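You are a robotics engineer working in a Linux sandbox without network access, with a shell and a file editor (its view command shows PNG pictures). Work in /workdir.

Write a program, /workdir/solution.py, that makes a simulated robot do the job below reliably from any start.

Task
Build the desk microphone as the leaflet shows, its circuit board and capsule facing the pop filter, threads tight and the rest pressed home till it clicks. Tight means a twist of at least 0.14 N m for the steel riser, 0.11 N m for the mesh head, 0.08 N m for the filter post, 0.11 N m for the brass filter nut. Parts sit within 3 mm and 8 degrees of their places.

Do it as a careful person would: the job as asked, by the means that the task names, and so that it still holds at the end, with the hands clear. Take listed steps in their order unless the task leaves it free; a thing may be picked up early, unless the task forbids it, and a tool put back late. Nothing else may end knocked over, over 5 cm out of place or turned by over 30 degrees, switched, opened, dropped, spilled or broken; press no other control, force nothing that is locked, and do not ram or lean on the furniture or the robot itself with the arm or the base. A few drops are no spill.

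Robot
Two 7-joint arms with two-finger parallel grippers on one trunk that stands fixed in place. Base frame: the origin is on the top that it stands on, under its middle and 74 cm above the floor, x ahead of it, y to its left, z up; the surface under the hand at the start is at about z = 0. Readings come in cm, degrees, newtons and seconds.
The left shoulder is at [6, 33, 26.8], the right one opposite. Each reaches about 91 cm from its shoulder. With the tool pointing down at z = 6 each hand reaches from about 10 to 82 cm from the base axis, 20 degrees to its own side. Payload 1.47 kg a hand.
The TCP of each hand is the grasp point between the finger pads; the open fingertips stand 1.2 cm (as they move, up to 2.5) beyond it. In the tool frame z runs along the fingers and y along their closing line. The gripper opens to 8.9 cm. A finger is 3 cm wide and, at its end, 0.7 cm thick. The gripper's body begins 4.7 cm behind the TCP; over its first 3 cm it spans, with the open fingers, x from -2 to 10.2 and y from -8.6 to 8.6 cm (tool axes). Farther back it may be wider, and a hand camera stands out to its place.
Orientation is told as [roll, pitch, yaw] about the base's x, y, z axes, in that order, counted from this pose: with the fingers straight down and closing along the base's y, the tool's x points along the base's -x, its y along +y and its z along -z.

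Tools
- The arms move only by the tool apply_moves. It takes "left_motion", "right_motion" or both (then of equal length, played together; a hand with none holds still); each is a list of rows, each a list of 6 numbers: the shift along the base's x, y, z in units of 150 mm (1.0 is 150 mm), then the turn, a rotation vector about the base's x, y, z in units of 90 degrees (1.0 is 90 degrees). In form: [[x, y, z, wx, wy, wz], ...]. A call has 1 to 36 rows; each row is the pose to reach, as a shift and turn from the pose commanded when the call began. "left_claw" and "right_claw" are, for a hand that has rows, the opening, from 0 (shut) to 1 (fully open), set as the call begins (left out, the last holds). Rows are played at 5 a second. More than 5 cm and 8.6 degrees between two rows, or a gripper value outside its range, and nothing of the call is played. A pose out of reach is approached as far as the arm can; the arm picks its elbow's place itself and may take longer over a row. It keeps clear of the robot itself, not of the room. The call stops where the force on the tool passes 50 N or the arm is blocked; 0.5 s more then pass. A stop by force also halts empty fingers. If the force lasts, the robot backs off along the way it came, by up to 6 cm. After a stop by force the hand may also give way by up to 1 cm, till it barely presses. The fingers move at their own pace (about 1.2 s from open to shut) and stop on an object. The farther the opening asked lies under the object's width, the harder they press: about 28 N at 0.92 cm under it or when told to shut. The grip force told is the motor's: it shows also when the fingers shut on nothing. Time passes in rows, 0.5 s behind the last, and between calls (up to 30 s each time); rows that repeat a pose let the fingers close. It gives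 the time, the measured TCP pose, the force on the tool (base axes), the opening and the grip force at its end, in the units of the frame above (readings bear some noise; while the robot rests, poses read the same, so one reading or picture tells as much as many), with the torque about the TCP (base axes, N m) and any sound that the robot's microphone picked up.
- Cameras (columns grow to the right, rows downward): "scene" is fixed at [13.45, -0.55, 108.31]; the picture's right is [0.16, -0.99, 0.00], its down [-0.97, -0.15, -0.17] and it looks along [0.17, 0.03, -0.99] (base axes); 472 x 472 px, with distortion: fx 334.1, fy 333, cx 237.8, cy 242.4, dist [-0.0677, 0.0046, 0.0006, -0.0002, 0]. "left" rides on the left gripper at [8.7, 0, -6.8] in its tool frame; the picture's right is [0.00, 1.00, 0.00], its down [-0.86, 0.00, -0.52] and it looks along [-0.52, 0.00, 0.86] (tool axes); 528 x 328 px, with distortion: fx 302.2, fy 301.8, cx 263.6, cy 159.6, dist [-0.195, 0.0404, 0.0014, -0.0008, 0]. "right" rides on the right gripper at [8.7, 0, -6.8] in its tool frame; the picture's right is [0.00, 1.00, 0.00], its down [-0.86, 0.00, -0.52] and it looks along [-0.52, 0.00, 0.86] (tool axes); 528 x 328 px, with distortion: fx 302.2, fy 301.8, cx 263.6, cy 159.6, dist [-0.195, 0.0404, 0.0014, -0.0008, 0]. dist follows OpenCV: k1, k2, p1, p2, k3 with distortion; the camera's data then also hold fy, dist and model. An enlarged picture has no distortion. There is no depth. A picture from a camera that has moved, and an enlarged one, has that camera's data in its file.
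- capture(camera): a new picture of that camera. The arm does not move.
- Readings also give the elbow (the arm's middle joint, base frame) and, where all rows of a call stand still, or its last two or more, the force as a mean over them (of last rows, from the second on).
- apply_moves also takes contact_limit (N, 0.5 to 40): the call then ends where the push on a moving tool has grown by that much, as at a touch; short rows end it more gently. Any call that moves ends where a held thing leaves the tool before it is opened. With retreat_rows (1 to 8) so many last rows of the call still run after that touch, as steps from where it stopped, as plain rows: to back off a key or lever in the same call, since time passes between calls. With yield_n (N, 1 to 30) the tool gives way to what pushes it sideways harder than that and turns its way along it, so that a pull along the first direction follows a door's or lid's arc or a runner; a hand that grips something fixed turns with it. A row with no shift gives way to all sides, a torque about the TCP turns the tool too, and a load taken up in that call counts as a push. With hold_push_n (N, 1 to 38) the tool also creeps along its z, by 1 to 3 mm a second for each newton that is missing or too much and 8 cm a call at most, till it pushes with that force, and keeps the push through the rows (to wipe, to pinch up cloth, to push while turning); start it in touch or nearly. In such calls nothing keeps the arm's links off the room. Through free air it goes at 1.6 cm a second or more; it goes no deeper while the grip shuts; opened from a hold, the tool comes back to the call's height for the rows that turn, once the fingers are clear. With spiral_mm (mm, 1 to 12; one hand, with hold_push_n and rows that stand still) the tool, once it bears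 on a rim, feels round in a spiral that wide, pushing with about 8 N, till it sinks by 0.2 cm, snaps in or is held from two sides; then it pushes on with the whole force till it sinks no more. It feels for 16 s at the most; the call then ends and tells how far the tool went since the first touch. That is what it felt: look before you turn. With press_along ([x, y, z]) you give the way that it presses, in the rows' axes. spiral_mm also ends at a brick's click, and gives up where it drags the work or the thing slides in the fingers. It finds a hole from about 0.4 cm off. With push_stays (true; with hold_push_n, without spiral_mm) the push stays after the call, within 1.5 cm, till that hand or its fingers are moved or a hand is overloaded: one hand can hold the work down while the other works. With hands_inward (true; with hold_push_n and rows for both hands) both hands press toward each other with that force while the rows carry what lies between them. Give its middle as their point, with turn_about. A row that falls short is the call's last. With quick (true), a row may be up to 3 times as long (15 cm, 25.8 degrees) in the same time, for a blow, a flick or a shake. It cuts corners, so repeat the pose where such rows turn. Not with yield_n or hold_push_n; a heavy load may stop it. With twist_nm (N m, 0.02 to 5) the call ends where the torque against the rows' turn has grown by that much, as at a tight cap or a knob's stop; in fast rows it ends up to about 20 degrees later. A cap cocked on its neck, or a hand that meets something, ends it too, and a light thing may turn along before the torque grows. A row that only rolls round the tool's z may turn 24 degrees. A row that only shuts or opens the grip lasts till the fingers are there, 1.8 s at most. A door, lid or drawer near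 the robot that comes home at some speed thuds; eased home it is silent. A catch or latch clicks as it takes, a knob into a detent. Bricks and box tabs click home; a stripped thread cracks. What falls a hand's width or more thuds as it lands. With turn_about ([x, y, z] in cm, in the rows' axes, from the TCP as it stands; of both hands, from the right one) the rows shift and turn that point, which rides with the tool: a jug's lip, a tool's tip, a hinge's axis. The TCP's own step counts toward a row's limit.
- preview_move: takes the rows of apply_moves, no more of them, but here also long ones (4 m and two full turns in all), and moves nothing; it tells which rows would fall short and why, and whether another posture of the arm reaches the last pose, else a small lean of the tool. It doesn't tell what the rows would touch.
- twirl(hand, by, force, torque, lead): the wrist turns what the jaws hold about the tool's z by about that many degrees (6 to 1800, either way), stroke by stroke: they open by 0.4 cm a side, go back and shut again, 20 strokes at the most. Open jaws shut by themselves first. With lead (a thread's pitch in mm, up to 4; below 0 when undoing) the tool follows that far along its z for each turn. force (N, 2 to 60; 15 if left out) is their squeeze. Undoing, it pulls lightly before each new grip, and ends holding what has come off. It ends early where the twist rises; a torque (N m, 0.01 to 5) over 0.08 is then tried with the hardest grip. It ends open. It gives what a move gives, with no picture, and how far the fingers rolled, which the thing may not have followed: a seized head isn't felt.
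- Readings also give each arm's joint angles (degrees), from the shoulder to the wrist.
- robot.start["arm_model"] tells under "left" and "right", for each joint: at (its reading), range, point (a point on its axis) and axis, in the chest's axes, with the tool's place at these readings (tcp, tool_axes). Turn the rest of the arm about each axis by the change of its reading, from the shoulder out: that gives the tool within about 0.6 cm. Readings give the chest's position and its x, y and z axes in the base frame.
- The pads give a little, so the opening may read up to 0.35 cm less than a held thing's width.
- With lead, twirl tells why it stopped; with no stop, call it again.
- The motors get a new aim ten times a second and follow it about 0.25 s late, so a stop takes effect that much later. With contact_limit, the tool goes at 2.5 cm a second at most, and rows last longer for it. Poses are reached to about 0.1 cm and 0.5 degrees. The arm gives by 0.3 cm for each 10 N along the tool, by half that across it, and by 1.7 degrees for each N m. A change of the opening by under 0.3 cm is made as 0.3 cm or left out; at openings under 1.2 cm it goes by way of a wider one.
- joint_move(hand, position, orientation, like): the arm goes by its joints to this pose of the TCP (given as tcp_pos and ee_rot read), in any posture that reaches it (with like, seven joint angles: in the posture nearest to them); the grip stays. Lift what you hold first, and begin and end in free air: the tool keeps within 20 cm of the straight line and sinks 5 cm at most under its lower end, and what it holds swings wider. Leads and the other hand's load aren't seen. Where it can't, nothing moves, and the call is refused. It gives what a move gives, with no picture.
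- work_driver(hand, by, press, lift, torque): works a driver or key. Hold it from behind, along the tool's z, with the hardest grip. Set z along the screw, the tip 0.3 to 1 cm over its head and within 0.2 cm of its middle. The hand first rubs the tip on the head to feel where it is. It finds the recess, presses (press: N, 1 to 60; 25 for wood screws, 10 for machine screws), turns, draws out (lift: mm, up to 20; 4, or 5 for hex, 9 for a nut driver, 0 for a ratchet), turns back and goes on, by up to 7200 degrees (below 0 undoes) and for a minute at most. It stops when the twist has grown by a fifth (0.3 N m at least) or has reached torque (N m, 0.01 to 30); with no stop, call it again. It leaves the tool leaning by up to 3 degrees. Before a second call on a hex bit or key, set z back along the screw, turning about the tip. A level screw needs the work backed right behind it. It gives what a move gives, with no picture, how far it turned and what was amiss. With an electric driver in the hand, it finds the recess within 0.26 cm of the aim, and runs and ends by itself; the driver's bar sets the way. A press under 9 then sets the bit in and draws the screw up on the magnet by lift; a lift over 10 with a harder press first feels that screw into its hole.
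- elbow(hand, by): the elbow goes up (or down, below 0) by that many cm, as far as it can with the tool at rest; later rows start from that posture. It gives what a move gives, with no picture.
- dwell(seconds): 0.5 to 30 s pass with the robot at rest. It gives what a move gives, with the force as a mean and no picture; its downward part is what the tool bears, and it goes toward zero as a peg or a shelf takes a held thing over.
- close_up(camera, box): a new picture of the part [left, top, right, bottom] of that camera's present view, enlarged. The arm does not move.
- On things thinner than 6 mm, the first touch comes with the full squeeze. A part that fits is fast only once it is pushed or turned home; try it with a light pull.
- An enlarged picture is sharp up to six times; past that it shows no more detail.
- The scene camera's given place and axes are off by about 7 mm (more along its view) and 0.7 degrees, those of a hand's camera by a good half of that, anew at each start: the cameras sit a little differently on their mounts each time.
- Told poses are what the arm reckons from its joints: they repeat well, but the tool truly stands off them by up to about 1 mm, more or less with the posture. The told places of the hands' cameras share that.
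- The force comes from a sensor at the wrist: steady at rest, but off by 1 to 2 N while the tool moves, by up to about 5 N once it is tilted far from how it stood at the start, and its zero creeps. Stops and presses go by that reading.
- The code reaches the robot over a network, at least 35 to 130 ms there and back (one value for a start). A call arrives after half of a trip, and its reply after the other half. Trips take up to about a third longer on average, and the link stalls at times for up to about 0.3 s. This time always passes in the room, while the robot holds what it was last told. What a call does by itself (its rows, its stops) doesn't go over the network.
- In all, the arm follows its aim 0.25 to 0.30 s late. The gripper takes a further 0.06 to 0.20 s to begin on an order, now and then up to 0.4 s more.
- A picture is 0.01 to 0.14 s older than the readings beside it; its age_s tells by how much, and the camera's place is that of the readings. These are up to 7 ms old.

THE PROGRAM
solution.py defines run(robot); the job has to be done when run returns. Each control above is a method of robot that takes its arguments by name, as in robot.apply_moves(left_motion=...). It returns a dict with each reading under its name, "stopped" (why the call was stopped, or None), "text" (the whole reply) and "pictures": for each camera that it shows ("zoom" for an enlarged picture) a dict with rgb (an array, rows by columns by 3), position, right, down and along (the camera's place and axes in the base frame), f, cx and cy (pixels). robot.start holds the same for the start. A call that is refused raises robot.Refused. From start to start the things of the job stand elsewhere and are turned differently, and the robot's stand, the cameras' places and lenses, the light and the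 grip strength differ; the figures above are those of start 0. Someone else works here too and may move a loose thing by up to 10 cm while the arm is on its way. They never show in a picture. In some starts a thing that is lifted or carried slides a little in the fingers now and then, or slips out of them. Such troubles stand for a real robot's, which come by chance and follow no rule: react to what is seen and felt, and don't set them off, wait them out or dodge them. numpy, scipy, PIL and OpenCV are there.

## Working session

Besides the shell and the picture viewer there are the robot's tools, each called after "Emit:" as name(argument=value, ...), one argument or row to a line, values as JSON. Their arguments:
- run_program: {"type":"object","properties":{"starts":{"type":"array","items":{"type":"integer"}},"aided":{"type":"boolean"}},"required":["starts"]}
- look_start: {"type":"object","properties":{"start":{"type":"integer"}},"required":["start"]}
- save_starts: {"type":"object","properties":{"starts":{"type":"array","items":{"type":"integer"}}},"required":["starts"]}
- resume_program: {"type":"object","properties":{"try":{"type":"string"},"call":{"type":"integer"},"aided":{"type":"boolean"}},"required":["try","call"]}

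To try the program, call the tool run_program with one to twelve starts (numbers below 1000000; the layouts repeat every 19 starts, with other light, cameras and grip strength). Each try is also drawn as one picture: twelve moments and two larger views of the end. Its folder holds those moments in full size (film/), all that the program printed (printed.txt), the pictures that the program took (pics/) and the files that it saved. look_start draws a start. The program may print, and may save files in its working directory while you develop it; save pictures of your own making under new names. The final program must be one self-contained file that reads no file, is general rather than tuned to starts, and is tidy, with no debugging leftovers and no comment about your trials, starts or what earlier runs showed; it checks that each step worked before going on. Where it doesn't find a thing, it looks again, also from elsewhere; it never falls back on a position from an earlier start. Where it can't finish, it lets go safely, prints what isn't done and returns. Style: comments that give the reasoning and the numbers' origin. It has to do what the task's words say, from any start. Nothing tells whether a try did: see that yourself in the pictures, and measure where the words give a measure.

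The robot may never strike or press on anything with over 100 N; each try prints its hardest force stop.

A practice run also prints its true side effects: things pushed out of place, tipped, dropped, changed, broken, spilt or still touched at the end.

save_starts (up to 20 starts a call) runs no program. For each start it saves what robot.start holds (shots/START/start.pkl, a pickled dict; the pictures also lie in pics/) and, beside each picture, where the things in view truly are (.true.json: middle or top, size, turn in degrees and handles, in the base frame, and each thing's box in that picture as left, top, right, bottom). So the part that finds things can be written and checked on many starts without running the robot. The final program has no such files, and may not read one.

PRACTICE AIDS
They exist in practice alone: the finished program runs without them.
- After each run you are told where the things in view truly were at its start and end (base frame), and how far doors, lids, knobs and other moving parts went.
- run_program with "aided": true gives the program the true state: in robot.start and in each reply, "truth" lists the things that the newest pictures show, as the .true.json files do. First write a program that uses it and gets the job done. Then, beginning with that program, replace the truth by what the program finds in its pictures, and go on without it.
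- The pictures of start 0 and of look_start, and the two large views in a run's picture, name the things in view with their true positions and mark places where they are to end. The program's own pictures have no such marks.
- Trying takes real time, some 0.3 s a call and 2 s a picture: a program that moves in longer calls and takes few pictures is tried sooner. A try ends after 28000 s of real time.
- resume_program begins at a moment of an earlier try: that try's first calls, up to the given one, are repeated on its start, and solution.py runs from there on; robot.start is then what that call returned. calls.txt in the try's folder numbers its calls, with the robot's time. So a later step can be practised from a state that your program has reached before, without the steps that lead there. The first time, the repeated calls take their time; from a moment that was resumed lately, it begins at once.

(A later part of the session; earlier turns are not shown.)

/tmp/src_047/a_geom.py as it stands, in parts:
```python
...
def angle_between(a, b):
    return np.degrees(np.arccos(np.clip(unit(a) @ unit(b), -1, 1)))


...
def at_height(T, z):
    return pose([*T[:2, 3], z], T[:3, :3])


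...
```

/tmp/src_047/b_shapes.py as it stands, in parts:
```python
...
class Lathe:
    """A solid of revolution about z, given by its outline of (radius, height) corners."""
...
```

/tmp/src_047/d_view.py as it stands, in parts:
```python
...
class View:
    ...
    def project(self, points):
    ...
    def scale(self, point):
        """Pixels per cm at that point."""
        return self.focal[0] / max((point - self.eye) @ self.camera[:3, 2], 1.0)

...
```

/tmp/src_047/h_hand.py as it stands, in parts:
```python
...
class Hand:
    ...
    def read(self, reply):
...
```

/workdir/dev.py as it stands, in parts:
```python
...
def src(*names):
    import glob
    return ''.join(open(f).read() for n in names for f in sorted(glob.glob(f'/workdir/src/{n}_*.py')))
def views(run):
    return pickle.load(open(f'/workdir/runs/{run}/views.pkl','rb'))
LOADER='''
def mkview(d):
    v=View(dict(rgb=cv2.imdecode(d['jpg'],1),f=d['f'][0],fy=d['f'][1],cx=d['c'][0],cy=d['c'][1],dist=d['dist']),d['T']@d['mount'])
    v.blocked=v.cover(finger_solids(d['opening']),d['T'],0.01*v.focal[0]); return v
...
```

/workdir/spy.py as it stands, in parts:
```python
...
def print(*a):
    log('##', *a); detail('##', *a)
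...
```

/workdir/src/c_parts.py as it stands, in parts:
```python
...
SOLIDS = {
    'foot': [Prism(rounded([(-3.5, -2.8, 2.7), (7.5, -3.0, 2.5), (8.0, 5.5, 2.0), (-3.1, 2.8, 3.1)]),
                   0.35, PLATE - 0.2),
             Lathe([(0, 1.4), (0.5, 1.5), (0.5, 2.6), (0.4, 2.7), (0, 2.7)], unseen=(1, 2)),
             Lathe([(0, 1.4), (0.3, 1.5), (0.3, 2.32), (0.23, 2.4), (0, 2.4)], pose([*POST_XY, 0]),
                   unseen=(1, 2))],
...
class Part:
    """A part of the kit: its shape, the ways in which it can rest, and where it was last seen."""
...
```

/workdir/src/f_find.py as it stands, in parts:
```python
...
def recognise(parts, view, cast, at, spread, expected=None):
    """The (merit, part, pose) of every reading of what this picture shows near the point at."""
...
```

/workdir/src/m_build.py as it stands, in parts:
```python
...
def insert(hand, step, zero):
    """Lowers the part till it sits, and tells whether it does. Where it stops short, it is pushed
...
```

```bash
cd /workdir && cat src/k_plan.py
```

```text
# ======================================================================================
# The leaflet's steps, and how each part is held and carried.
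# ======================================================================================
# Heights are those of the part's underside over the bench, and were felt with the part in the hand.
#   home: built in;  sits: gone in, before it is pressed or screwed;  rim: the top of what it goes onto;
#   sight: from here the camera sees that top under the part;
#   width: of the part between the jaws;  tips: the fingertips' height over its underside.
# A part that snaps is held just over a shoulder: the fingers slide at about the force that it takes.
Step = namedtuple('Step', 'xy home sits rim sight width tips')
MAIN = (0, 0)
STEPS = {
    'riser': Step(MAIN, 1.6, 2.15, 2.7, 5.3, 2.2, 1.5),
    'mount': Step(MAIN, 5.62, 5.75, 6.6, 10.8, 4.6, 1.6),
    'frame': Step(MAIN, 7.27, 7.38, 8.11, 13.6, 3.2, 2.7),
    'board': Step(MAIN, 9.77, 9.77, 13.87, 16.9, 1.6, 0.2),
    'sleeve': Step(MAIN, 9.27, 9.27, 13.87, 18.9, 4.04, 2.5),
    'deck': Step(MAIN, 13.87, 14.0, 14.27, 19.3, 3.28, 0.85),
    'capsule': Step(MAIN, 15.87, 16.0, 16.67, 19.7, 0.9, 1.2),
    'ring': Step(MAIN, 14.57, 14.57, 19.7, 21.2, 4.16, 0.12),
    'head': Step(MAIN, 15.17, 15.5, 19.7, 22.2, 4.0, 2.5),
    'post': Step(POST_XY, 1.6, 1.95, 2.4, 6.8, 1.35, 9.9),
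    'filter': Step(POST_XY, 13.75, 13.75, 16.0, 21.5, 0.56, 3.9),
    'nut': Step(POST_XY, 14.9, 15.4, 16.0, 18.7, 2.0, 0.55),
}
SNAPS = ('mount', 'frame', 'deck', 'capsule')       # the other plain parts have no catch, and lie home by their weight

# turn: degrees till it seats;  stroke: the longest one;  rate: N m for each degree from there on (all felt by hand);
# tight: the task's twist;  goal: the twist aimed at, half as much again, which is about what the fingers can bear.
Thread = namedtuple('Thread', 'turn stroke rate tight goal')
THREADS = {'riser': Thread(1060, 150, 0.01, 0.14, 0.2), 'head': Thread(1060, 150, 0.02, 0.11, 0.18),
           'post': Thread(1060, 150, 0.01, 0.08, 0.18), 'nut': Thread(2160, 60, 0.015, 0.11, 0.16)}

# Where a part that is out of upright is taken to be turned: a stretch of even width near its balance point.
WAISTS = {'riser': (0, 0, 2.6), 'mount': (0, 0, 0.9), 'frame': (0, 0, 1.25), 'board': (0, 0, 2.8),
          'sleeve': (0, 0, 2.5), 'deck': (0, 0, 1.2), 'capsule': (0, 0, 2.45), 'ring': (0, 0, 0.3),
          'head': (0, 0, 3.0), 'post': (0, 0, 5.0), 'filter': (0, -5.62, 4.38), 'nut': (0, 0, 0.9)}
STEEPEST = 66           # degrees of the tool's pitch on the bench; at 68 its cable guard touches
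LEAST_SLACK = 0.8       # cm by which the jaws are at least wider than a part as they pass it

# A way to take a part: the tool's pose, the opening on the part, the part's axes when it is put down again.
Grip = namedtuple('Grip', 'T width R merit')


def hold_of(name):
    """The tool's pose in a part's axes when it is held from above to be built in. The jaws lie on the
    frame's rails, and on the faces of the board, the capsule and the filter (there near its balance point)."""
    step = STEPS[name]
    return pose([0, -4.83 * (name == 'filter'), step.tips + tip_reach(step.width)],
                tool_axes(-90 * (name in ('board', 'capsule', 'filter'))))


def building_grips(part):
    return [Grip(part.T @ spin @ hold_of(part.name), STEPS[part.name].width, part.T[:3, :3], 0) for spin in part.spins()]


def side_grip(part, point, R, turn=0, drop=0.0):
    """The grip with the tool's axes R on this point of a part that is then pitched by turn; None if there is none.
    The point comes as far inside the pads as it can with the fingertips off the bench, both when the part is
    taken and when it is let go, so high over the bench as drop."""
    pitch = rot(R[:, 1], turn)
    after = part.resting(pitch @ part.T[:3, :3], drop * Z)
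    aside, deep = (a.ravel() for a in np.mgrid[-1.3:1.31:0.1, 0.1:1.55:0.05])
    merit = np.minimum(np.minimum(deep, 1.55 - np.abs(aside)), 1.0) + 0.02 * (deep - np.abs(aside))
    for axes, height in ((R, point[2] - part.floor()), (pitch @ R, apply(after @ inv(part.T), point)[2])):
        merit[height - axes[2, 0] * aside + axes[2, 2] * deep - 1.55 * abs(axes[2, 0]) < 0.1] = 0
    best = merit.argmax()
    local = (apply(part.T, part.points) - point) @ R + [aside[best], 0, -deep[best]]
    across = local[(np.abs(local[:, 0]) < 1.55) & (local[:, 2] < 0) & (local[:, 2] > -4), 1]
    if merit[best] < 0.1 or len(across) == 0 or np.ptp(across) > FULL_OPENING - LEAST_SLACK - 0.2:
        return None
    width = np.ptp(across)
    T = pose(point + R @ [-aside[best], across.min() + width / 2, deep[best] - tip_reach(width)], R)
    if gap(T, hand_shape(width + LEAST_SLACK), balls(apply(part.T, part.cloud), 0)) < 0.1:
        return None
    return Grip(T, width, after[:3, :3], 3 * merit[best])


def turning_grips(part):
    """The hand leans toward the part's top as it takes it, and the other way as it puts it down upright.
    A part that is upside down gets as far as lying, and is then taken again."""
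    tilt, grips = part.tilt(), []
    point = apply(part.T, WAISTS[part.name])
    point[2] += 0.25 * (point[2] < part.floor() + 0.8)      # the rim of a flat disc is held in its upper half
    tops = range(0, 360, 30) if tilt > 175 else [heading(part.T[:3, 2])]
    if part.name in EITHER_END:
        tops = [tops[0], tops[0] + 180]
    most = 90 if tilt > 175 else tilt       # let go a little past lying, it could rock back over
    ways = {(np.clip(round(most) - pitch, 0, 35), STEEPEST, 0.0) for pitch in (45, 60, STEEPEST)}
    if part.height < 1.5 and tilt > 70:         # so flat that it is let go just over the bench, and tips the rest of the way
        ways = [(12, STEEPEST, 0.6), (20, STEEPEST, 0.8)] if tilt > 175 else [(10, 60, 0.4), (20, 52, 0.4)]
    for top in tops:
        for lean, pitch, drop in ways:
            turn = min(most, lean + pitch)
            grip = side_grip(part, point, tool_axes(top + 180, -lean), turn, drop)
            if grip:
                grips.append(grip._replace(merit=grip.merit - 0.05 * (tilt - turn) - 0.01 * (turn - lean)))
    return grips


def shifting_grips(part):
    """Any way to take a part just to put it down elsewhere: also by its ends or its top, with the hand leaning,
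    or with the edges of the pads."""
    if not 5 < part.tilt() < 175:
        top = part.height - 0.1
        heights = sorted({min(STEPS[part.name].tips + 0.9, top), max(top - 0.7, min(1.5, top))})
        hold = part.T @ hold_of(part.name)
        yaws = [(yaw_of(hold) + 90 * k, k % 2) for k in range(4)] if part.name in ROLLS else [(30 * k, 0) for k in range(12)]
        places = [(hold[:3, 3] * [1, 1, 0] + Z * (part.floor() + height), yaw, k + cost)
                  for k, height in enumerate(heights) for yaw, cost in yaws]
    else:
        waist, top = apply(part.T, WAISTS[part.name]), heading(part.T[:3, 2])
        waist[2] += 0.25 * (waist[2] < part.floor() + 0.8)
        places = [(waist, top, 0), (waist, top + 180, 0), (part.centre(), top + 90, 1), (part.centre(), top - 90, 1)]
    grips = [(side_grip(part, point + aside * level(yaw), tool_axes(yaw, pitch)), cost + abs(pitch) / 20 + 2 * abs(aside))
             for point, yaw, cost in places for pitch in (0, -20, 20, -35, 40) for aside in (0, -1, 1)]
    return [grip._replace(merit=-cost) for grip, cost in grips if grip]


def next_grips(part):
    return building_grips(part) if part.tilt() < 5 else turning_grips(part)


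def seat_goals(bench, hand, load):
    """The ways to build the held part in, best first. Each is a list of the tool's poses: for sighting
    the target, at home, and along the stroke of a thread."""
    part, step = load.part, STEPS[load.part.name]
    beneath = [built for built in bench.seats if STEPS[built.name].xy == step.xy and built.name != 'filter']
    things = bench.things(hand, [part, bench.foot] + beneath)
    shape = hand_shape(step.width + 1.0)
    # The filter is squared later on, so it may go on askew where the wrist is at its limit.
    spins = [pose(R=rot(Z, angle)) for angle in (0, 12, -12)] if part.name == 'filter' else part.spins()
    homes = [bench.foot.T @ pose([*step.xy, step.home]) @ spin @ inv(load.G) for spin in spins]
    sights = [shifted(T, Z * (step.sight - step.home)) for T in homes]
    rooms = np.array([gap(T, shape, things) for T in homes])
    longest = THREADS[part.name].stroke // SPIN if part.name in THREADS else 0
    options = []
    for k in np.flatnonzero(rooms > 0.1):
        if is_clear(way(sights[k], homes[k]), shape, things, 0.0):
            for steps in {longest, longest * 2 // 3, longest // 2, longest // 3}:
                stroke = np.arange(k, k - steps - 1, -1) % len(homes)       # clockwise, seen from above
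                if rooms[stroke].min() > 0.1:
                    merit = min(rooms[stroke].min(), 2.5) + 0.3 * steps - 3 * (part.name == 'filter' and k > 0)
                    options.append((merit, [sights[k]] + [homes[i] for i in stroke]))
    return [poses for _, poses in sorted(options, key=lambda option: -option[0])]


def seat_postures(bench, hand, part):
    """The ways in which this hand can build in a part that it holds as it should, each with the posture to begin in."""
    things = bench.things(hand, [part])
    for goal in seat_goals(bench, hand, Load(part, inv(hold_of(part.name)), STEPS[part.name].width, np.eye(3))):
        for q in hand.postures(goal[0]):
            if traced(hand.chain, q, goal[1:], things) is not None:
                yield goal, q


def bench_goals(bench, hand, load):
    """The ways to put the held part down, on free spots from which it can be taken further."""
    part, things = load.part, bench.things(hand, [load.part])
    low = things[things[:, 2] < 25]
    spots = np.mgrid[20:57:3.0, -45:46:3.0, 0:1].reshape(3, -1).T
    free = ((cdist(spots[:, :2], low[:, :2]) - low[:, 3]).min(1) - part.size / 2).clip(max=7)
    if np.allclose(load.R, part.T[:3, :3]):     # it is taken only to be somewhere else
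        free[np.linalg.norm(spots - part.centre(), axis=1) < 7] = 0
    # The spot should suit this arm, and the one that is to take the part on to the foot.
    onward = np.array([each.strain(spots) + each.strain(bench.foot.T[:3, 3]) + 100 * (not any(seat_postures(bench, each, part)))
                       for each in bench.hands])
    cost = (hand.strain(spots) + onward.min(0) - free + 0.05 * np.linalg.norm(spots - part.centre(), axis=1)
            + 0.3 * (22 - np.linalg.norm(spots - bench.foot.centre(), axis=1)).clip(min=0))
    shape, tried = hand_shape(load.width + 1.6), []

    def suits(rest, builder):
        T, trial = rest @ inv(load.G), copy.copy(part)
        trial.T = part.righted(rest)
        return gap(T, shape, things) > 1.0 and hand.postures(T) and any(
            gap(then.T, hand_shape(then.width + 1.6), things) > 1.0 and builder.postures(then.T) for then in next_grips(trial))

    for k in np.argsort(cost):
        if free[k] < 1.5 or len(tried) >= 12 or any(np.linalg.norm(spots[k] - spot) < 6 for spot in tried):
            continue
        tried.append(spots[k])
        # A hand that leans far keeps clear of its joints' limits when it points across the arm.
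        outward = heading(spots[k] - hand.chain.shoulder)
        rests = sorted((part.resting(rot(Z, yaw) @ load.R, spots[k]) for yaw in range(0, 360, 20)),
                       key=lambda rest: abs(abs(wrap(yaw_of(rest @ inv(load.G)) - outward)) - 80))
        for rest in islice((rest for rest in rests if suits(rest, bench.hands[onward[:, k].argmin()])), 6):
            yield [shifted(rest, 2.5 * Z) @ inv(load.G), rest @ inv(load.G)]


def routes(bench, chain, start, end, bends, long_way):
    """Ways from start to end, bent aside by the two bends where those are in tight places. The hand is upright while it
    travels. Those come first that stay low till they are beside the foot, since a fall from there does no harm."""
    lifts = (4, 8, 13, 19, 26, 33)[int(max(angle_between(T[:3, 2], -Z) for T in (start, end)) > 10):]
    climbs = [(lift, True) for lift in lifts if lift < 14 and start[2, 3] + lift < end[2, 3] - 4]
    for lift, stay_low in climbs + [(lift, False) for lift in lifts]:
        A = shifted(start, Z * lift + bends[0])
        B = shifted(end, Z * max(2, A[2, 3] - end[2, 3]) + bends[1])
        corners = [upright(B), B, shifted(end, 2 * Z), end]
        if stay_low:
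            line = np.linspace(B[:3, 3], A[:3, 3], 40)
            beside = next((p for p in line if np.linalg.norm((p - bench.foot.centre())[:2]) > 15), line[-1])
            corners[:0] = [pose([*beside[:2], T[2, 3]], corners[0][:3, :3]) for T in (A, B)]
        travel = round_column(chain, [upright(A)] + way(upright(A), corners[0], long_way=long_way))
        yield through(shifted(start, 2 * Z), A, upright(A)) + travel + through(*corners)


def carry_ways(bench, hand, q, start, load, goals, effort=40):
    """Clear ways from start to the goals, each with its goal."""
    things = bench.things(hand, [load.part])
    shape, shoulder = hand_shape(load.width, load), hand.chain.shoulder
    lifted = shifted(start, 2 * Z)
    escapes = [9 * freest(lifted, shape, things)] if not is_clear(way(start, shifted(start, 12 * Z), 2), shape, things) else []
    for goal in goals:
        end = goal[0]
        aside = [10 * roomward(hand.chain, T) for T in (start, end)]
        yaw = wrap(yaw_of(end) - yaw_of(start))
        swing = wrap(heading(end[:3, 3] - shoulder) - heading(start[:3, 3] - shoulder))
        for long_way in (False, True):
            wrist = q[6] + hand.outward * (yaw - 360 * np.sign(yaw) * long_way - swing - np.array([0, SPIN * (len(goal) - 2)]))
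            if np.abs(wrist).max() > 180:
                continue
            for bends in [(0, 0), aside, *product(escapes, (0, aside[1]))]:
                ways = routes(bench, hand.chain, start, end, bends, long_way)
                for poses in islice((poses for poses in ways if is_clear([lifted] + poses, shape, things)), 2):
                    if traced(hand.chain, q, poses + goal[1:], things) is not None:
                        yield way(start, lifted, 1.0) + poses, goal
                        break
            effort -= 1
        if effort <= 0:
            return


# back: from the grip to where the hand last looks;  descent: from a high pose, taken in the posture q, down to there;
# approach: from there to the grip;  onward: the ways in which the part can then be carried, as carry_ways gives them
Plan = namedtuple('Plan', 'part grips hand grip opening back descent q approach onward')


def approaches(part, grip):
    """The part is looked at once more from 7 cm back: with the tool upright, or else leaning as it will grip."""
    top = apply(part.T, part.corners)[:, 2].max()
    back = Z * max(7, top + 4.5 - grip.T[2, 3])
    yield back, upright(shifted(grip.T, back))
    if angle_between(grip.T[:3, 2], -Z) > 10:
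        for back in (grip.T[:3, 2] * back[2] / grip.T[2, 2], back):
            yield back, shifted(grip.T, back)


def plan_taking(bench, part, grips, goals, wary=25):
    """The hand and the grip with which a part can be taken and brought to one of the goals; None if none can.
    Grips within so many degrees as wary of one that has failed are left out."""
    options, candidates = [], grips(part)
    for hand in bench.hands:
        things = bench.things(hand, [part])
        burden = (0.3 * (hand.strain(part.centre()) + hand.strain(bench.foot.T[:3, 3]))
                  + 1.5 * sum(hand is other for other, _ in part.shunned))
        for grip in candidates:
            room = gap(grip.T, hand_shape(grip.width + LEAST_SLACK), things)
            if room > 0.15 and not any(hand is other and alike(grip.T, T, 1, wary) for other, T in part.shunned):
                for q in hand.postures(grip.T):
                    merit = min(room, 2.5) + grip.merit - burden - 0.004 * abs(q[6]) - 0.05 * max(0, 25 - hand.chain.margin(q))
                    options.append((merit, hand, things, grip, room, q))
    failures = dict.fromkeys(bench.hands, 0)
    for _, hand, things, grip, room, q in sorted(options, key=lambda option: -option[0]):
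        opening = min(grip.width + np.clip(2 * room, LEAST_SLACK, 1.8), FULL_OPENING)
        shape, load = hand_shape(opening), Load(part, inv(grip.T) @ part.T, grip.width, grip.R)
        for back, eye in approaches(part, grip) if failures[hand] < 4 else ():
            rise = through(grip.T, shifted(grip.T, back), eye)
            q_eye = traced(hand.chain, q, rise, things) if is_clear([grip.T] + rise, shape, things, 0.0) else None
            higher = q_eye is not None and next(ways_up(hand.chain, q_eye, eye, shape, things), None)
            if higher:
                if any(carry_ways(bench, hand, q, grip.T, load, goals(bench, hand, load), 14)):
                    return Plan(part, grips, hand, grip, opening, back, ([eye] + higher[0])[::-1], higher[1],
                                rise[::-1] + [grip.T], carry_ways(bench, hand, q, grip.T, load, goals(bench, hand, load)))
                failures[hand] += 1
                break
    return None
```

```bash
cd /workdir && cat src/m_build.py; cat spy.py
```

```text
# ======================================================================================
# Building a part in.
# ======================================================================================
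def measure_foot(bench, hand):
    """Measures the foot anew, with what is built on it: it may have been moved, or have turned with a thread."""
    view, foot = hand.view(), bench.foot
    sure = len(foot.solids) - sum(len(part.solids) for part in bench.seats if part.name == 'filter')    # that may be askew
    sight = edges_of(foot.solids[:sure], view, placed(foot.solids[sure:], foot.T))
    T = settle(sight, foot.T, (X, Y), 1.5, Z, 6)
    T, support = fit_edges([sight], T, freedom([0.5 * X, 0.5 * Y], [3 * Z]))
    if support < 0.18:      # a true fit has 0.3 or more
        hand.rise(HIGH + 4 - hand.height)
        before = foot.T
        foot.lose()
        bench.look(hand)
        foot.T = before if foot.T is None else foot.T       # enough to keep clear of it till the hand is empty
        raise Moved("the foot isn't where it was")
    foot.T = T
    return support


def measure_held(hand, within=np.inf):
    """Measures how the part sits in the fingers, or just its stretch within so many cm of its axis.
    They fix it along y, but it can slide and swivel between them."""
    part, held = hand.load.part, hand.T @ hand.load.G
    view = hand.view(apply(held, part.corners[np.hypot(*part.corners.T[:2]) < within]), 1.3)
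    view.blocked[:] = False
    held = hand.T @ hand.load.G
    sight = edges_of(part.solids, view, placed(finger_solids(hand.opening)[::4], hand.T))
    x, y, z = hand.T[:3, :3].T
    depth = part.height + (held[2, 3] - hand.height) + tip_reach(hand.opening)      # of its top between the fingers
    slide, swivel = (np.clip(depth - 0.3, 0.1, 3.6), 10) if within == np.inf else (0.1, 0)      # a stretch shows neither
    fits = []
    for slid in np.arange(0, slide, 0.35):
        T = settle(sight, shifted(held, slid * z), (x, 0.3 * y), 0.8, y, swivel)
        shifts = [0.3 * x, 0.1 * y, (0.2 if slid or not swivel else 0.05) * z]
        T, support = fit_edges([sight], T, freedom(shifts, [0.3 * swivel * y], lever=(T - hand.T)[:3, 3] @ x * x))
        # A shift along the line of sight hardly shows, so the fit that needs the least change is preferred.
        fits.append((support - 0.05 * bool(slid) - 0.5 * abs((part.centre(T) - part.centre(held)) @ x), support, T))
    _, support, T = max(fits, key=lambda fit: fit[0])
    if support < 0.2:       # a true fit has 0.33 or more
        raise Setback(f"the {part.name} doesn't sit in the fingers as it should")
    hand.load = hand.load._replace(G=inv(hand.T) @ T)
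    return support


def measure_target(bench, hand, step):
    """Measures the top of what the part goes onto, and returns the foot's pose that goes with it."""
    foot = bench.foot
    target = [solid for solid in foot.solids[1:] if np.linalg.norm(solid.place[:2, 3] - step.xy) < 1
              and apply(solid.place, solid.corners())[:, 2].max() > step.rim - 5.6]
    if hand.load.part.name == 'nut':
        del target[1:]      # only the post: the filter droops till the nut holds it
    others = placed([solid for solid in foot.solids if solid not in target], foot.T)
    corners = np.vstack([apply(foot.T @ solid.place, solid.corners()) for solid in target])
    sight = edges_of(target, hand.view(corners[corners[:, 2] > step.rim - 5.6], 1.0), others)
    T = settle(sight, foot.T, (X, Y), 0.6)
    return fit_edges([sight], T, freedom([0.3 * X, 0.3 * Y], [2 * Z] * (hand.load.part.name == 'board')))


def measure_seated(bench, hand, part, turns=(0,), droop=0):
    """Looks for a part on its seat, turned by one of these angles. Returns by how much it is, or None if it isn't there."""
    foot, step = bench.foot, STEPS[part.name]
    height = step.home if part in bench.seats else step.sits
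    seats = [foot.T @ pose([*step.xy, height], rot(Z, turn) @ rot(X, droop)) for turn in turns]
    view = hand.view(np.vstack([apply(T, part.corners) for T in seats]), 0.8)
    sight = edges_of(part.solids, view, placed(foot.solids, foot.T))
    unsure = freedom([0.2 * X, 0.2 * Y, 0.02 * droop * Z], [2 * Z * (part.name in ROLLS)], turn=0.5 + 0.1 * droop)
    fits = [fit_edges([sight], settle(sight, T, (X, Y), 0.4, Z, 3 * (len(turns) > 1)), unsure) for T in seats]
    T, support = max(fits, key=lambda fit: fit[1])
    print('seated', part.name, round(support, 2), round(wrap(heading(T[:3, 0]) - bench.foot_yaw()), 1))
    return wrap(heading(T[:3, 0]) - bench.foot_yaw()) * (part.name in ROLLS) if support > 0.2 else None


def measure_loose(bench, hand, part):
    """As measure_seated, for a part that only lies there. The filter droops till the nut holds it."""
    return measure_seated(bench, hand, part, range(-20, 21, 5) if part.name in ROLLS else (0,), 11 * (part.name == 'filter'))


def aim(bench, hand, step, goal):
    """Brings the held part right over its seat, and tells whether it got there without touching anything."""
    spin = inv(bench.foot.T @ pose([*step.xy, step.home])) @ goal[1] @ hand.load.G

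    def hover(foot, back=0.0):
        T = foot @ pose([*step.xy, step.rim + 0.8], spin[:3, :3]) @ pose(-back * Y)
        T = pose(T[:3, 3], align(T[:3, 2], Z) @ T[:3, :3]) @ inv(hand.load.G)
        return not hand.follow(way(hand.T, T, 0.5) + [T], contact_limit=5)

    measure_foot(bench, hand)
    measure_held(hand)
    if hand.load.part.name == 'filter':     # its arm hides the stud; drawn back, it shows the hole right beside it
        if not hover(bench.foot.T, 1.7):
            return False
        measure_held(hand, 2.0)
    T, support = measure_target(bench, hand, step)
    return hover(T if support > 0.15 else bench.foot.T)


def insert(hand, step, zero):
    """Lowers the part till it sits, and tells whether it does. Where it stops short, it is pushed
    lightly, and then felt round with. Its height is known to about 0.1 cm."""
    def short():
        return (hand.T @ hand.load.G)[2, 3] - step.sits

    over = hand.T
    allowed = min(0.25, 0.4 * (step.rim - step.sits))       # the deck's rim is only 0.27 cm over its seat
    for k in range(7):
        if not hand.rise(-short() - 0.6, step=0.15, contact_limit=3):
            return False        # there is nothing under it
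        before = short()
        hand.push(4.5)
        stuck = short() > max(allowed, before - 0.2)
        if stuck and hand.load.part.name == 'filter':       # the spiral's 8 N would swivel it in the jaws
            hand.follow(through(hand.T, over, shifted(over, 0.18 * level(yaw_of(over) + 120 * k + 60 * (k > 2)))))
            continue
        if stuck:
            hand.push(8, spiral_mm=3)
            allowed = 0.5 if 'two sides' in hand.stopped else 0.25      # it may have slid in the fingers unseen
        if short() < allowed:
            hand.ease(zero, (1, 1, 0))
            return short() > -0.5 and np.linalg.norm((hand.T - over)[:2, 3]) < 0.6      # else it is beside its seat
        hand.ease(zero)
    return False


def press(hand, zero):
    """Presses the part till it clicks, which takes about 20 N, and tells whether it did. The arm's give turns up to
    half of a push sideways, which would cock the part; so each small step also gives way to the force from the side."""
    for _ in range(30):
        push = hand.force - zero
        if 'snap' in hand.sounds or push[2] > 34:
            break
        hand.nudge(push * GIVE * [1, 1, 0] - 0.15 * Z)
    for share in (0.4, 0.6, 1.0):
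        hand.ease(zero, (1, 1, share))
    return 'snap' in hand.sounds


def snap_in(hand, zero):
    """Presses the held part home. One that is cocked drops straight when it is let go, and is then pressed again."""
    load, hand.load, level_grip = hand.load, None, hand.T
    clicked = press(hand, zero)
    if not clicked:
        hand.jaws(load.width + 0.8)
        hand.go(level_grip)
        hand.jaws(0)
        if abs(hand.opening - load.width) > 0.4:
            load.part.lose(hand.T[:3, 3])
            let_go(hand, load, 1.6)
            raise Setback(f'the {load.part.name} has sprung off its seat')
        clicked = press(hand, zero)
    hand.load = load._replace(width=hand.opening)
    return clicked


def seat(bench, hand, goal):
    """Sets the held part onto its seat, and presses it home if it has a catch."""
    part = hand.load.part
    for _ in range(3):
        aimed = aim(bench, hand, STEPS[part.name], goal)
        hand.rest_a_moment()
        over, zero, hand.sounds = hand.T, hand.force, ''
        if aimed and insert(hand, STEPS[part.name], zero) and (part.name not in SNAPS or snap_in(hand, zero)):
            return hand.ease(zero)
        hand.follow(way(hand.T, over, 0.5) + through(over, at_height(over, goal[0][2, 3]), goal[0]))
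    raise Setback(f"the {part.name} doesn't go in")


class Wrench:
    """The hand at work on a thread: it turns the part through a window of yaws, lets go, and turns back."""

    def __init__(self, hand, window):
        self.hand, self.window, self.part, self.width = hand, window, hand.load.part, hand.load.width
        self.step, self.thread = STEPS[self.part.name], THREADS[self.part.name]
        self.axis, self.first = (hand.T @ hand.load.G)[:3, 3], yaw_of(hand.T)
        self.total, self.slack = 0.0, 0.0       # degrees turned; the twist that is read with the jaws open
        self.taken_at = 0.0                     # where in the window the jaws were shut; None while they are open
        hand.load = None

    def used(self):
        """How far through the window the hand has come."""
        return wrap(self.first - yaw_of(self.hand.T) - self.window / 2) + self.window / 2

    def rolled(self, T, by, pace):
        """The poses that turn T clockwise about the thread's axis, by up to pace degrees a row."""
        centred = np.linalg.norm((T[:3, 3] - self.axis)[:2]) < 0.2      # only a row that merely rolls may be long
        count = int(np.ceil(abs(by) / (pace if centred else min(pace, 8))))
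        return [turned(T, rot(Z, -by * (k + 1) / count), self.axis) for k in range(count)]

    def roll(self, by, pace, **options):
        """Returns whether a limit among the options ended the turn."""
        hand, poses = self.hand, self.rolled(self.hand.T, by, pace)
        stopped = hand.follow(poses + poses[-1:], **options)
        strain = (hand.T - poses[-1])[:3, 3] * [1, 1, 0]
        if not stopped and np.linalg.norm(strain) > 0.2:        # the thread has held the hand back: its axis lies elsewhere
            hand.nudge(strain)
            if abs(by) > 50:
                self.axis[:2] += np.linalg.solve((np.eye(3) - rot(Z, -by))[:2, :2], strain[:2])
        return stopped

    def release(self):
        if self.taken_at is not None:
            self.total, self.taken_at = self.total + self.used() - self.taken_at, None
            self.hand.jaws(self.width + 1.0)

    def regrip(self, at=0.0):
        """Takes hold anew, so far into the window."""
        hand, step = self.hand, self.step
        self.release()
        if hand.opening > self.width + 1.3:
            hand.jaws(self.width + 1.0)
        height = step.sits - (step.sits - step.home) * np.clip(self.total / self.thread.turn, 0, 1)
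        centred = pose([*self.axis[:2], height + step.tips + tip_reach(self.width)], tool_axes(yaw_of(hand.T)))
        poses = way(hand.T, centred, 1.0) + self.rolled(centred, at - self.used(), 22)
        hand.follow(poses + poses[-1:] * 3)
        force, self.slack = hand.force, hand.torque[2]
        hand.jaws(0)
        self.taken_at = self.used()
        if abs(hand.opening - self.width) > 0.4:
            self.release()
            raise Setback(f'the {self.part.name} has fallen off its thread')
        self.axis[:2] += ((hand.force - force) * GIVE)[:2]      # the jaws have found the true axis

    def run_down(self, until):
        """Turns till the thread seats, and tells whether it does before so many degrees have been turned in all.
        A stop comes some 0.3 s late, so the first stroke and those near the seat are slow."""
        while self.total < until - 5:
            stroke = min(self.window - self.used(), until - self.total)
            fast = 0 < self.total < 0.85 * self.thread.turn - stroke
            if self.roll(stroke, 20 if fast else 6, hold_push_n=3, twist_nm=0.15 if fast else 0.05) \
                    and self.draw_up(0.05, 20) > 0.04:
                return True
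            self.regrip()
        return False

    def draw_up(self, goal, limit):
        """Turns in small steps, by limit at most, till the thread bears this twist; returns the most that it bore.
        The twist is read at rest, since a turning thread gives short peaks that are far higher."""
        self.regrip()
        twist = most = 0.0
        while twist < goal and limit > 0:
            by = np.clip((goal + 0.01 - twist) / self.thread.rate, 1, 4)
            if self.used() + by > self.window + 2:
                self.regrip()
            self.hand.nudge(yaw=-by)
            twist, limit = self.hand.torque[2] - self.slack, limit - by
            most = max(most, twist)
        return most

    def back_off(self, by):
        while by > 5:
            stroke = min(by, self.window)
            self.regrip(stroke)
            self.roll(-stroke, 8)
            by -= stroke

    def tighten(self):
        """Runs the thread down and draws it up; returns the twist that it bore."""
        twist = self.draw_up(self.thread.goal, 60) if self.run_down(1.6 * self.thread.turn) else 0.0
        self.release()
        print(self.part.name, 'turned', round(self.total), 'twist', round(twist, 3))
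        return twist

    def lift_off(self, by):
        self.release()
        self.hand.rise(self.part.height - self.step.tips + by, step=1.0)


def filter_error(bench, hand):
    """By how many degrees the filter is turned from its place, going by a picture from over the nut."""
    hand.jaws(7.2)
    measure_foot(bench, hand)
    error = measure_seated(bench, hand, next(part for part in bench.seats if part.name == 'filter'), range(-35, 21, 5))
    if error is None:
        raise GiveUp("the filter can't be made out under its nut")
    return error


def square_filter(bench, hand, error, goal):
    """Turns the filter to the goal (degrees off its place), by shutting the jaws on its disc there.
    The open jaws take in a disc that is 15 degrees off; one that is farther off is pushed along."""
    over_nut, things = hand.T, bench.things(hand, [part for part in bench.seats if part.name == 'filter'])
    for half in sorted((90, -90), key=lambda half: abs(wrap(bench.foot_yaw() + half - yaw_of(over_nut)))):
        first, last = (bench.foot.T @ pose([*POST_XY, 0], rot(Z, turn)) @ pose([0, -5.0, 20.7], tool_axes(half))
                       for turn in (error - np.clip(error - goal, -15, 15), goal))
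        poses = through(over_nut, at_height(first, hand.height), first, last)
        if is_clear([over_nut] + poses, hand_shape(6.0), things, -0.5) and hand.can_follow(poses):
            hand.jaws(6.0)
            if not hand.follow(poses, contact_limit=6):
                hand.jaws(0)
                hand.rest_a_moment()
                hand.jaws(3.0)
            return hand.follow(through(hand.T, at_height(hand.T, over_nut[2, 3]), over_nut))
    return None


def fasten_filter(bench, wrench):
    """The nut drags the filter round as it comes down, so that is squared a third of a turn before the nut seats.
    It can't be done later: a nut that has been drawn up would undo the post's thread and not its own."""
    hand, thread = wrench.hand, wrench.thread
    seated = wrench.run_down(thread.turn - 120)
    for tries_left in (3, 2, 1, 0):
        wrench.lift_off(6)
        error = filter_error(bench, hand)
        if not tries_left or (seated and abs(error - 0.5) < 2.2):
            break
        if seated:
            wrench.back_off(120)
            wrench.lift_off(6)
        square_filter(bench, hand, error, 1.2)      # the nut takes about that much back
        wrench.regrip()
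        seated = wrench.run_down(1.6 * thread.turn)
    wrench.regrip()
    twist = wrench.tighten()
    wrench.lift_off(6)
    error = filter_error(bench, hand)
    if error < -3:      # the nut has drawn the post further in, which can spare 8 degrees and still be tight
        square_filter(bench, hand, error, min(error + 8, -1))
        error = filter_error(bench, hand)
    if abs(error) > 4.4:        # which puts its middle 3 mm off
        print(f'Not done: the filter stands {error:.0f} degrees askew.')
    return twist


def screw_in(bench, hand, goal):
    load = hand.load
    wrench = Wrench(hand, SPIN * (len(goal) - 2))
    twist = fasten_filter(bench, wrench) if load.part.name == 'nut' else wrench.tighten()
    if load.part.name != 'nut':
        wrench.lift_off(1)
    if twist < wrench.thread.tight + 0.01:
        raise Setback(f"the {load.part.name} hasn't got tight")


def make_fast(bench, hand, goal):
    """Finishes with a part that is held on its seat."""
    part = hand.load.part
    part.lose(hand.T[:3, 3])        # unless it proves to be built in
    if part.name in THREADS:
        screw_in(bench, hand, goal)
    else:
        let_go(hand, hand.load, 1.0)
        turn = 0 if part.name in SNAPS else measure_loose(bench, hand, part)
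        if turn is None or (abs(turn) > 8 and part.name == 'board'):        # the filter is squared with the nut
            raise Setback(f"the {part.name} hasn't stayed on its seat")
    bench.built_in(part)


def build_in(bench, hand):
    goal = carry(bench, hand, seat_goals)
    seat(bench, hand, goal)
    make_fast(bench, hand, goal)


def go_over_seat(bench, part):
    """Brings an empty hand over a part's seat. Returns the hand and its way to build the part in, if there is one."""
    step = STEPS[part.name]
    for hand in sorted(bench.hands, key=lambda hand: hand.strain(bench.foot.T[:3, 3])):
        things = bench.things(hand)
        for goal, q in islice(seat_postures(bench, hand, part), 12):
            eye = shifted(goal[1], Z * (step.rim - step.home + part.height - step.tips + 1))    # it may sit on the rim
            q = traced(hand.chain, q, way(goal[0], eye), things)
            higher = q is not None and next(ways_up(hand.chain, q, eye, hand_shape(step.width + 1.0), things), None)
            if higher:
                bench.ready(hand)
                hand.jump(higher[0][-1], higher[1])
                descent = higher[0][-2::-1] + [eye, eye]
                if hand.can_follow(descent + goal[1:]):
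                    hand.follow(descent, step.width + 1.0)
                    return hand, goal
    return None, None


def take_on_seat(bench, hand, part):
    """Takes hold of a part if it is seen and felt on its seat, and tells whether it is."""
    measure_foot(bench, hand)
    step, eye, hold, turn = STEPS[part.name], hand.T, hold_of(part.name), measure_loose(bench, hand, part)
    if turn is None:
        return False
    T = min((bench.foot.T @ pose([*step.xy, step.sits], rot(Z, turn)) @ spin for spin in part.spins()),
            key=lambda T: apart(T @ hold, eye)[1])
    hand.go(at_height(T @ hold, hand.height))
    if not hand.go(T @ hold, step=0.5, contact_limit=5) or alike(hand.T, T @ hold, 0.3, 3):
        hand.jaws(0)
    if abs(hand.opening - step.width) > 0.3:
        hand.jaws(step.width + 1.0)
        hand.go(at_height(hand.T, eye[2, 3]), step=1.0)
        return False
    part.T, hand.load = T, Load(part, inv(hold), hand.opening, T[:3, :3])
    return True


def resume_on_seat(bench, part):
    """A part that got away over its seat may be on it, and is then built in from there. Returns whether it was."""
    if bench.foot.T is None or part.last_seen is None or \
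            np.linalg.norm(apply(inv(bench.foot.T), part.last_seen)[:2] - STEPS[part.name].xy) > 7:
        return False
    hand, goal = go_over_seat(bench, part)
    if not hand or not take_on_seat(bench, hand, part):
        return False
    zero = hand.force
    if hand.rise(1.0, step=0.12, contact_limit=5):      # it has caught already; the foot weighs over twice that
        hand.ease(zero)
    else:
        hand.rise(goal[0][2, 3] - hand.height, step=0.5)
        hand.go(goal[0])
        seat(bench, hand, goal)
    make_fast(bench, hand, goal)
    return True




# ---------------- development only ----------------
import pickle, sys, time, traceback, os, builtins
np.set_printoptions(precision=2, suppress=True, linewidth=200)
class S: truth = {}; n = 0; t = 0; views = []; bench = None; stack = []; seen = {}
def log(*a):
    with open('log.txt', 'a') as f: builtins.print(f'[{S.n} {S.t:.0f}s]', *a, file=f)
def detail(*a):
    with open('detail.txt', 'a') as f: builtins.print(f'[{S.n} {S.t:.0f}s]', *a, file=f)
def print(*a):
    log('##', *a); detail('##', *a)
def _name(t):
    return t['name'].split()[-1]
class Spy:
    def __init__(self, robot):
        self.r, self.start, self.Refused = robot, robot.start, robot.Refused
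    def __getattr__(self, name):
        f = getattr(self.r, name)
        def g(**k):
            S.n += 1
            try: r = f(**k)
            except self.Refused as e:
                detail(name, 'REFUSED', e); raise
            S.t = r.get('time_s', S.t)
            if r.get('truth'):
                S.truth = {_name(t): t for t in r['truth']}
                for n, t in S.truth.items():
                    old = S.seen.get(n); S.seen[n] = t
                    busy = S.bench and (n == getattr(S, 'part', None) and any(x in S.stack for x in ('build_in', 'put_down', 'resume_on_seat')))
                    if old and 'centre' in t and not busy and np.linalg.norm(np.subtract(t['centre'], old['centre'])) > 0.35:
                        log('   MOVES', n, old['centre'], '->', t['centre'], 'tilt', t.get('tilt'), '/'.join(S.stack))
            if name in ('apply_moves', 'joint_move', 'dwell'):
                side = k.get('hand') or ('left' if 'left_motion' in k else 'right' if 'right_motion' in k else S.side); S.side = side
                opts = {a: (round(b, 2) if isinstance(b, float) else b) for a, b in k.items() if not a.endswith('motion') and a not in ('position', 'orientation', 'like', 'hand')}
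                t = S.truth.get(getattr(S, 'part', None), {})
                heard = [l for l in r['text'].split('\n') if l.startswith('heard')]
                detail(S.stack[-1:] and S.stack[-1], name[0], side[0], len(k.get(side + '_motion', [])), opts, np.array(r[side + '_tcp_pos']), np.array(r[side + '_ee_rot']).round(1),
                       'F', np.array(r[side + '_contact_force']).round(1), 'tz', r[side + '_torque'][2], 'w', r[side + '_width'], '|', t.get('centre'), t.get('yaw'), t.get('tilt'), (r['stopped'] or '')[:70], *heard, *([f"pf {[(S.truth[n]['yaw'], S.truth[n]['tilt']) for n in ('post', 'filter') if n in S.truth]}"] if getattr(S, 'part', None) == 'nut' else []))
                if heard and 'snap' not in heard[0]: log('   HEARD', *heard, '/'.join(S.stack))
                if r['stopped'] and not ({'contact_limit', 'twist_nm', 'spiral_mm'} & set(k)): log('   STOP', r['stopped'][:120], '/'.join(S.stack))
            if name == 'preview_move' and 'fall short' in r['text']: detail('preview', r['text'][-200:])
            return r
        return g
def err(part, T, R=None):
    t = S.truth.get(part.name)
    if t is None or T is None: return 'no truth'
    d = part.centre(T) - t['centre']
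    if R is not None: d = d @ R
    s = f"{d} tilt {angle_between(T[:3, 2], Z):.1f}/{t.get('tilt', 0)}"
    if part.name in ROLLS and t.get('tilt', 0) < 20: s += f" yaw {wrap(heading(T[:3, 0]) - t['yaw'], PERIOD.get(part.name, 360)):.1f}"
    return s
def spy_on(owner, name, before=None, after=None):
    f = globals()[name] if owner is None else getattr(owner, name)
    def g(*a, **k):
        S.stack.append(name)
        try:
            pre = before(*a) if before else None
            r = f(*a, **k)
            if after: after(r, pre, *a)
            return r
        finally: S.stack.pop()
    if owner is None: globals()[name] = g
    else: setattr(owner, name, g)
_view = Hand.view
def view(self, points=None, margin=1.0):
    v = _view(self, points, margin); b = S.bench
    S.views.append(dict(n=S.n, tag='/'.join(S.stack), side=self.side, jpg=cv2.imencode('.png', v.rgb)[1], f=v.focal, c=v.centre, dist=v.dist, T=self.T, mount=self.mount, cast=self.cast, opening=self.opening, q=self.q,
                        truth=S.truth, part=getattr(S, 'part', None), load=self.load and (self.load.part.name, *self.load[1:]), poses={p.name: p.T for p in [b.foot] + b.loose}, seats={p.name: s for p, s in b.seats.items()}))
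    return v
Hand.view = view
def _take(bench, plan):
    S.part = plan.part.name
    log('TAKE', plan.part.name, plan.hand.side, plan.grips.__name__, 'at', plan.grip.T[:3, 3].round(1), 'yaw %.0f lean %.0f' % (yaw_of(plan.grip.T), angle_between(plan.grip.T[:3, 2], -Z)), 'w %.2f/%.2f' % (plan.grip.width, plan.opening))
spy_on(None, 'take', _take, lambda r, pre, b, p: log('   taken w', p.hand.opening, err(p.part, p.hand.T @ p.hand.load.G, p.hand.T[:3, :3])))
spy_on(Bench, 'confirm', None, lambda r, pre, b, h, p, riv: log('   confirm', p.name, r, len(riv), '%.2f' % p.merit, err(p, p.T, h.T[:3, :3])))
spy_on(Bench, 'identify', None, lambda r, pre, b, h, parts, o, at, *a: None if len(a) > 1 else log('   identify', at.round(0)[:2], r and f'{r.name} {r.merit:.2f} {err(r, r.T)}'))
spy_on(Hand, 'calibrate', None, lambda r, pre, h: log('   calibrate', h.side, r, (inv(TOLD_MOUNT) @ h.mount)[:3, 3], rotvec(inv(TOLD_MOUNT) @ h.mount), h.cast))
spy_on(None, 'measure_foot', None, lambda r, pre, b, h: log('   foot %.2f' % r, err(b.foot, b.foot.T, h.T[:3, :3])))
spy_on(None, 'measure_held', lambda h, *a: err(h.load.part, h.T @ h.load.G, h.T[:3, :3]), lambda r, pre, h, *a: log('   held %.2f' % r, pre, '->', err(h.load.part, h.T @ h.load.G, h.T[:3, :3])))
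def _target(r, pre, b, h, step):
    t = S.truth.get('foot')
    if t: log('   target %.2f' % r[1], (apply(r[0], [*step.xy, 0]) - (np.multiply(t['centre'], [1, 1, 0]) + rot(Z, t['yaw']) @ [step.xy[0] - 1.9, step.xy[1] - 1.0, 0])) @ h.T[:3, :3])
spy_on(None, 'measure_target', None, _target)
spy_on(None, 'insert', lambda h, s, z: S.n, lambda r, pre, h, s, z: log('   inserted', r, 'in', S.n - pre, 'calls; z %.2f' % ((h.T @ h.load.G)[2, 3] - s.sits), err(h.load.part, h.T @ h.load.G, h.T[:3, :3])))
def _built(r, pre, b, h):
    t = S.truth.get(S.part, {}); p = [p for p in b.seats if p.name == S.part][0]
    log('   BUILT', S.part, err(p, b.foot.T @ b.seats[p]))
spy_on(None, 'make_fast', None, lambda r, pre, b, h, g: _built(r, pre, b, h))
spy_on(None, 'build_in')
spy_on(None, 'take_on_seat', lambda b, h, p: setattr(S, 'part', p.name), lambda r, pre, b, h, p: log('   ON SEAT', p.name, r, S.truth.get(p.name, {}).get('centre')))
spy_on(None, 'put_down', None, lambda r, pre, b, h: log('   put down', [err(p, p.T) + str(p.T is not None and p.centre().round(0)) for p in b.loose if p.name == S.part]))
for _n in ('resume_on_seat', 'carry', 'measure_seated', 'square_filter', 'aim', 'press', 'let_go', 'snap_in'): spy_on(None, _n)
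for _n in ('look', 'search', 'withdraw', 'park'): spy_on(Bench, _n)
spy_on(None, 'shut_in', None, lambda r, pre, b: log('   shut in', [p.name for p in r]))
spy_on(None, 'press', None, lambda r, pre, h, z: r or log('   NO CLICK'))
for _n in ('run_down', 'draw_up', 'regrip', 'back_off'): spy_on(Wrench, _n)
def _fe(r, pre, b, h):
    t, f = S.truth.get('filter'), S.truth.get('foot')
    log('   filter_error %.1f' % r, t and f and (wrap(t['yaw'] - f['yaw']), t['tilt']))
spy_on(None, 'filter_error', None, _fe)
def _survey(r, pre, b): np.save('clutter.npy', b.clutter.filled)
spy_on(Bench, 'survey', None, _survey)
def final():
    f = S.seen.get('foot'); out = []
    if not f: return
    R = rot(Z, f['yaw']); o = np.multiply(f['centre'], [1, 1, 0]) - R @ [1.9, 1.0, 0]
    for name, step in STEPS.items():
        t = S.seen.get(name)
        if t is None: out.append(name + ':unseen'); continue
        d = (np.array(t['centre']) - o) @ R - Part(name).middle - [*step.xy, step.home]
        out.append(f"{name} {d.round(1)} t{t['tilt']}" + (f" y{wrap(t['yaw'] - f['yaw'], PERIOD.get(name, 360)):.0f}" if name in ROLLS else ''))
    log('FINAL', '; '.join(out))
_init = Bench.__init__
def init(self, robot):
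    _init(self, robot); S.bench = self
Bench.__init__ = init
_run = run
def run(robot):
    t0 = time.time()
    try: _run(Spy(robot))
    except Exception: log('CRASH', traceback.format_exc()[-1500:])
    try: final()
    except Exception: log(traceback.format_exc()[-500:])
    pickle.dump(S.views, open('views.pkl', 'wb'))
    log('END real %.0f s cpu %.0f s' % (time.time() - t0, time.process_time()), len(S.views), 'views')
```

```bash
cd /workdir && cat > /tmp/t.py <<'E'
from dev import *
exec(src(*'abcdefgh')); exec(LOADER)
cases=[('049_start57',(1119,1126),180),('049_start66',(1079,1087,1111),180),('049_start54',(936,1016),0),('049_start51',(996,),0)]
VS=[]
for run,ns,tilt in cases:
    for d in views(run):
        if d['n'] in ns: VS.append((run,d,tilt))
def test(outline,unseen):
    SOLIDS['nut']=[Lathe(outline,unseen=unseen)]
    p=Part('nut')
    for run,d,tilt in VS:
        v=mkview(d); c=np.array(d['truth']['nut']['centre'])
        at=v.at_height(v.project(c),0)
        r=recognise([p],v,d['cast'],at,1.2)
        best={}
        for m,_,T in r: best.setdefault(round(angle_between(T[:3,2],Z)),round(m,2))
        print(run,d['n'],d['truth']['nut']['tilt'],'scale %.0f'%v.scale(c),best)
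test([(0.27, 0), (0.8, 0), (0.8, 0.37), (1.04, 0.37), (1.04, 1.4), (0.27, 1.4)],(2,))
print()
test([(0.365, 0), (0.76, 0), (0.76, 0.37), (1.04, 0.37), (1.04, 1.4), (0.27, 1.4),(0.27,0.1)],(2,))
print()
test([(0.365, 0), (0.76, 0), (0.76, 0.37), (1.04, 0.37), (1.04, 1.4), (0.27, 1.4),(0.27,0.1)],(2,6))
E
OMP_NUM_THREADS=1 timeout 500 python3 -c "import sys; sys.path.insert(0,'.'); exec(open('/tmp/t.py').read())"
```

```text
049_start57 1119 180 scale 37 {0: np.float32(1.3), 180: np.float32(1.25), 57: np.float32(1.09), 90: np.float32(0.92)}
049_start57 1126 180 scale 54 {0: np.float32(1.27), 180: np.float32(1.17), 57: np.float32(1.04), 90: np.float32(0.94)}
049_start66 1079 180 scale 32 {0: np.float32(1.09), 180: np.float32(1.01), 57: np.float32(0.81), 90: np.float32(0.63)}
049_start66 1087 180 scale 56 {90: np.float32(0.77), 180: np.float32(0.74), 0: np.float32(0.65), 57: np.float32(0.61)}
049_start66 1111 180 scale 53 {0: np.float32(1.25), 180: np.float32(1.2), 57: np.float32(1.01), 90: np.float32(0.96)}
049_start54 936 0 scale 54 {0: np.float32(1.37), 57: np.float32(0.98), 180: np.float32(0.97), 90: np.float32(0.96)}
049_start54 1016 0 scale 55 {0: np.float32(1.36), 180: np.float32(1.05), 57: np.float32(1.0), 90: np.float32(0.94)}
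049_start51 996 0 scale 54 {0: np.float32(1.37), 180: np.float32(1.01), 57: np.float32(0.97), 90: np.float32(0.92)}

049_start57 1119 180 scale 37 {0: np.float32(1.29), 180: np.float32(1.28), 53: np.float32(1.14), 90: np.float32(0.89)}
049_start57 1126 180 scale 54 {180: np.float32(1.27), 0: np.float32(1.27), 53: np.float32(1.04), 90: np.float32(0.97)}
049_start66 1079 180 scale 32 {0: np.float32(1.09), 180: np.float32(1.05), 53: np.float32(0.89), 90: np.float32(0.62)}
049_start66 1087 180 scale 56 {180: np.float32(0.89), 90: np.float32(0.77), 0: np.float32(0.66), 53: np.float32(0.63)}
049_start66 1111 180 scale 53 {180: np.float32(1.33), 0: np.float32(1.25), 53: np.float32(1.05), 90: np.float32(0.9)}
049_start54 936 0 scale 54 {0: np.float32(1.37), 53: np.float32(0.97), 180: np.float32(0.96), 90: np.float32(0.95)}
049_start54 1016 0 scale 55 {0: np.float32(1.36), 180: np.float32(1.02), 53: np.float32(0.96), 90: np.float32(0.93)}
049_start51 996 0 scale 54 {0: np.float32(1.37), 180: np.float32(0.99), 53: np.float32(0.95), 90: np.float32(0.92)}

049_start57 1119 180 scale 37 {0: np.float32(1.34), 180: np.float32(1.3), 53: np.float32(1.14), 90: np.float32(0.89)}
049_start57 1126 180 scale 54 {180: np.float32(1.27), 0: np.float32(1.27), 53: np.float32(1.04), 90: np.float32(0.97)}
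049_start66 1079 180 scale 32 {0: np.float32(1.1), 180: np.float32(1.06), 53: np.float32(0.89), 90: np.float32(0.62)}
049_start66 1087 180 scale 56 {180: np.float32(0.89), 90: np.float32(0.77), 0: np.float32(0.66), 53: np.float32(0.63)}
049_start66 1111 180 scale 53 {180: np.float32(1.33), 0: np.float32(1.25), 53: np.float32(1.05), 90: np.float32(0.92)}
049_start54 936 0 scale 54 {0: np.float32(1.37), 180: np.float32(0.97), 53: np.float32(0.97), 90: np.float32(0.95)}
049_start54 1016 0 scale 55 {0: np.float32(1.36), 180: np.float32(1.04), 53: np.float32(0.96), 90: np.float32(0.93)}
049_start51 996 0 scale 54 {0: np.float32(1.37), 180: np.float32(1.0), 53: np.float32(0.95), 90: np.float32(0.92)}
```

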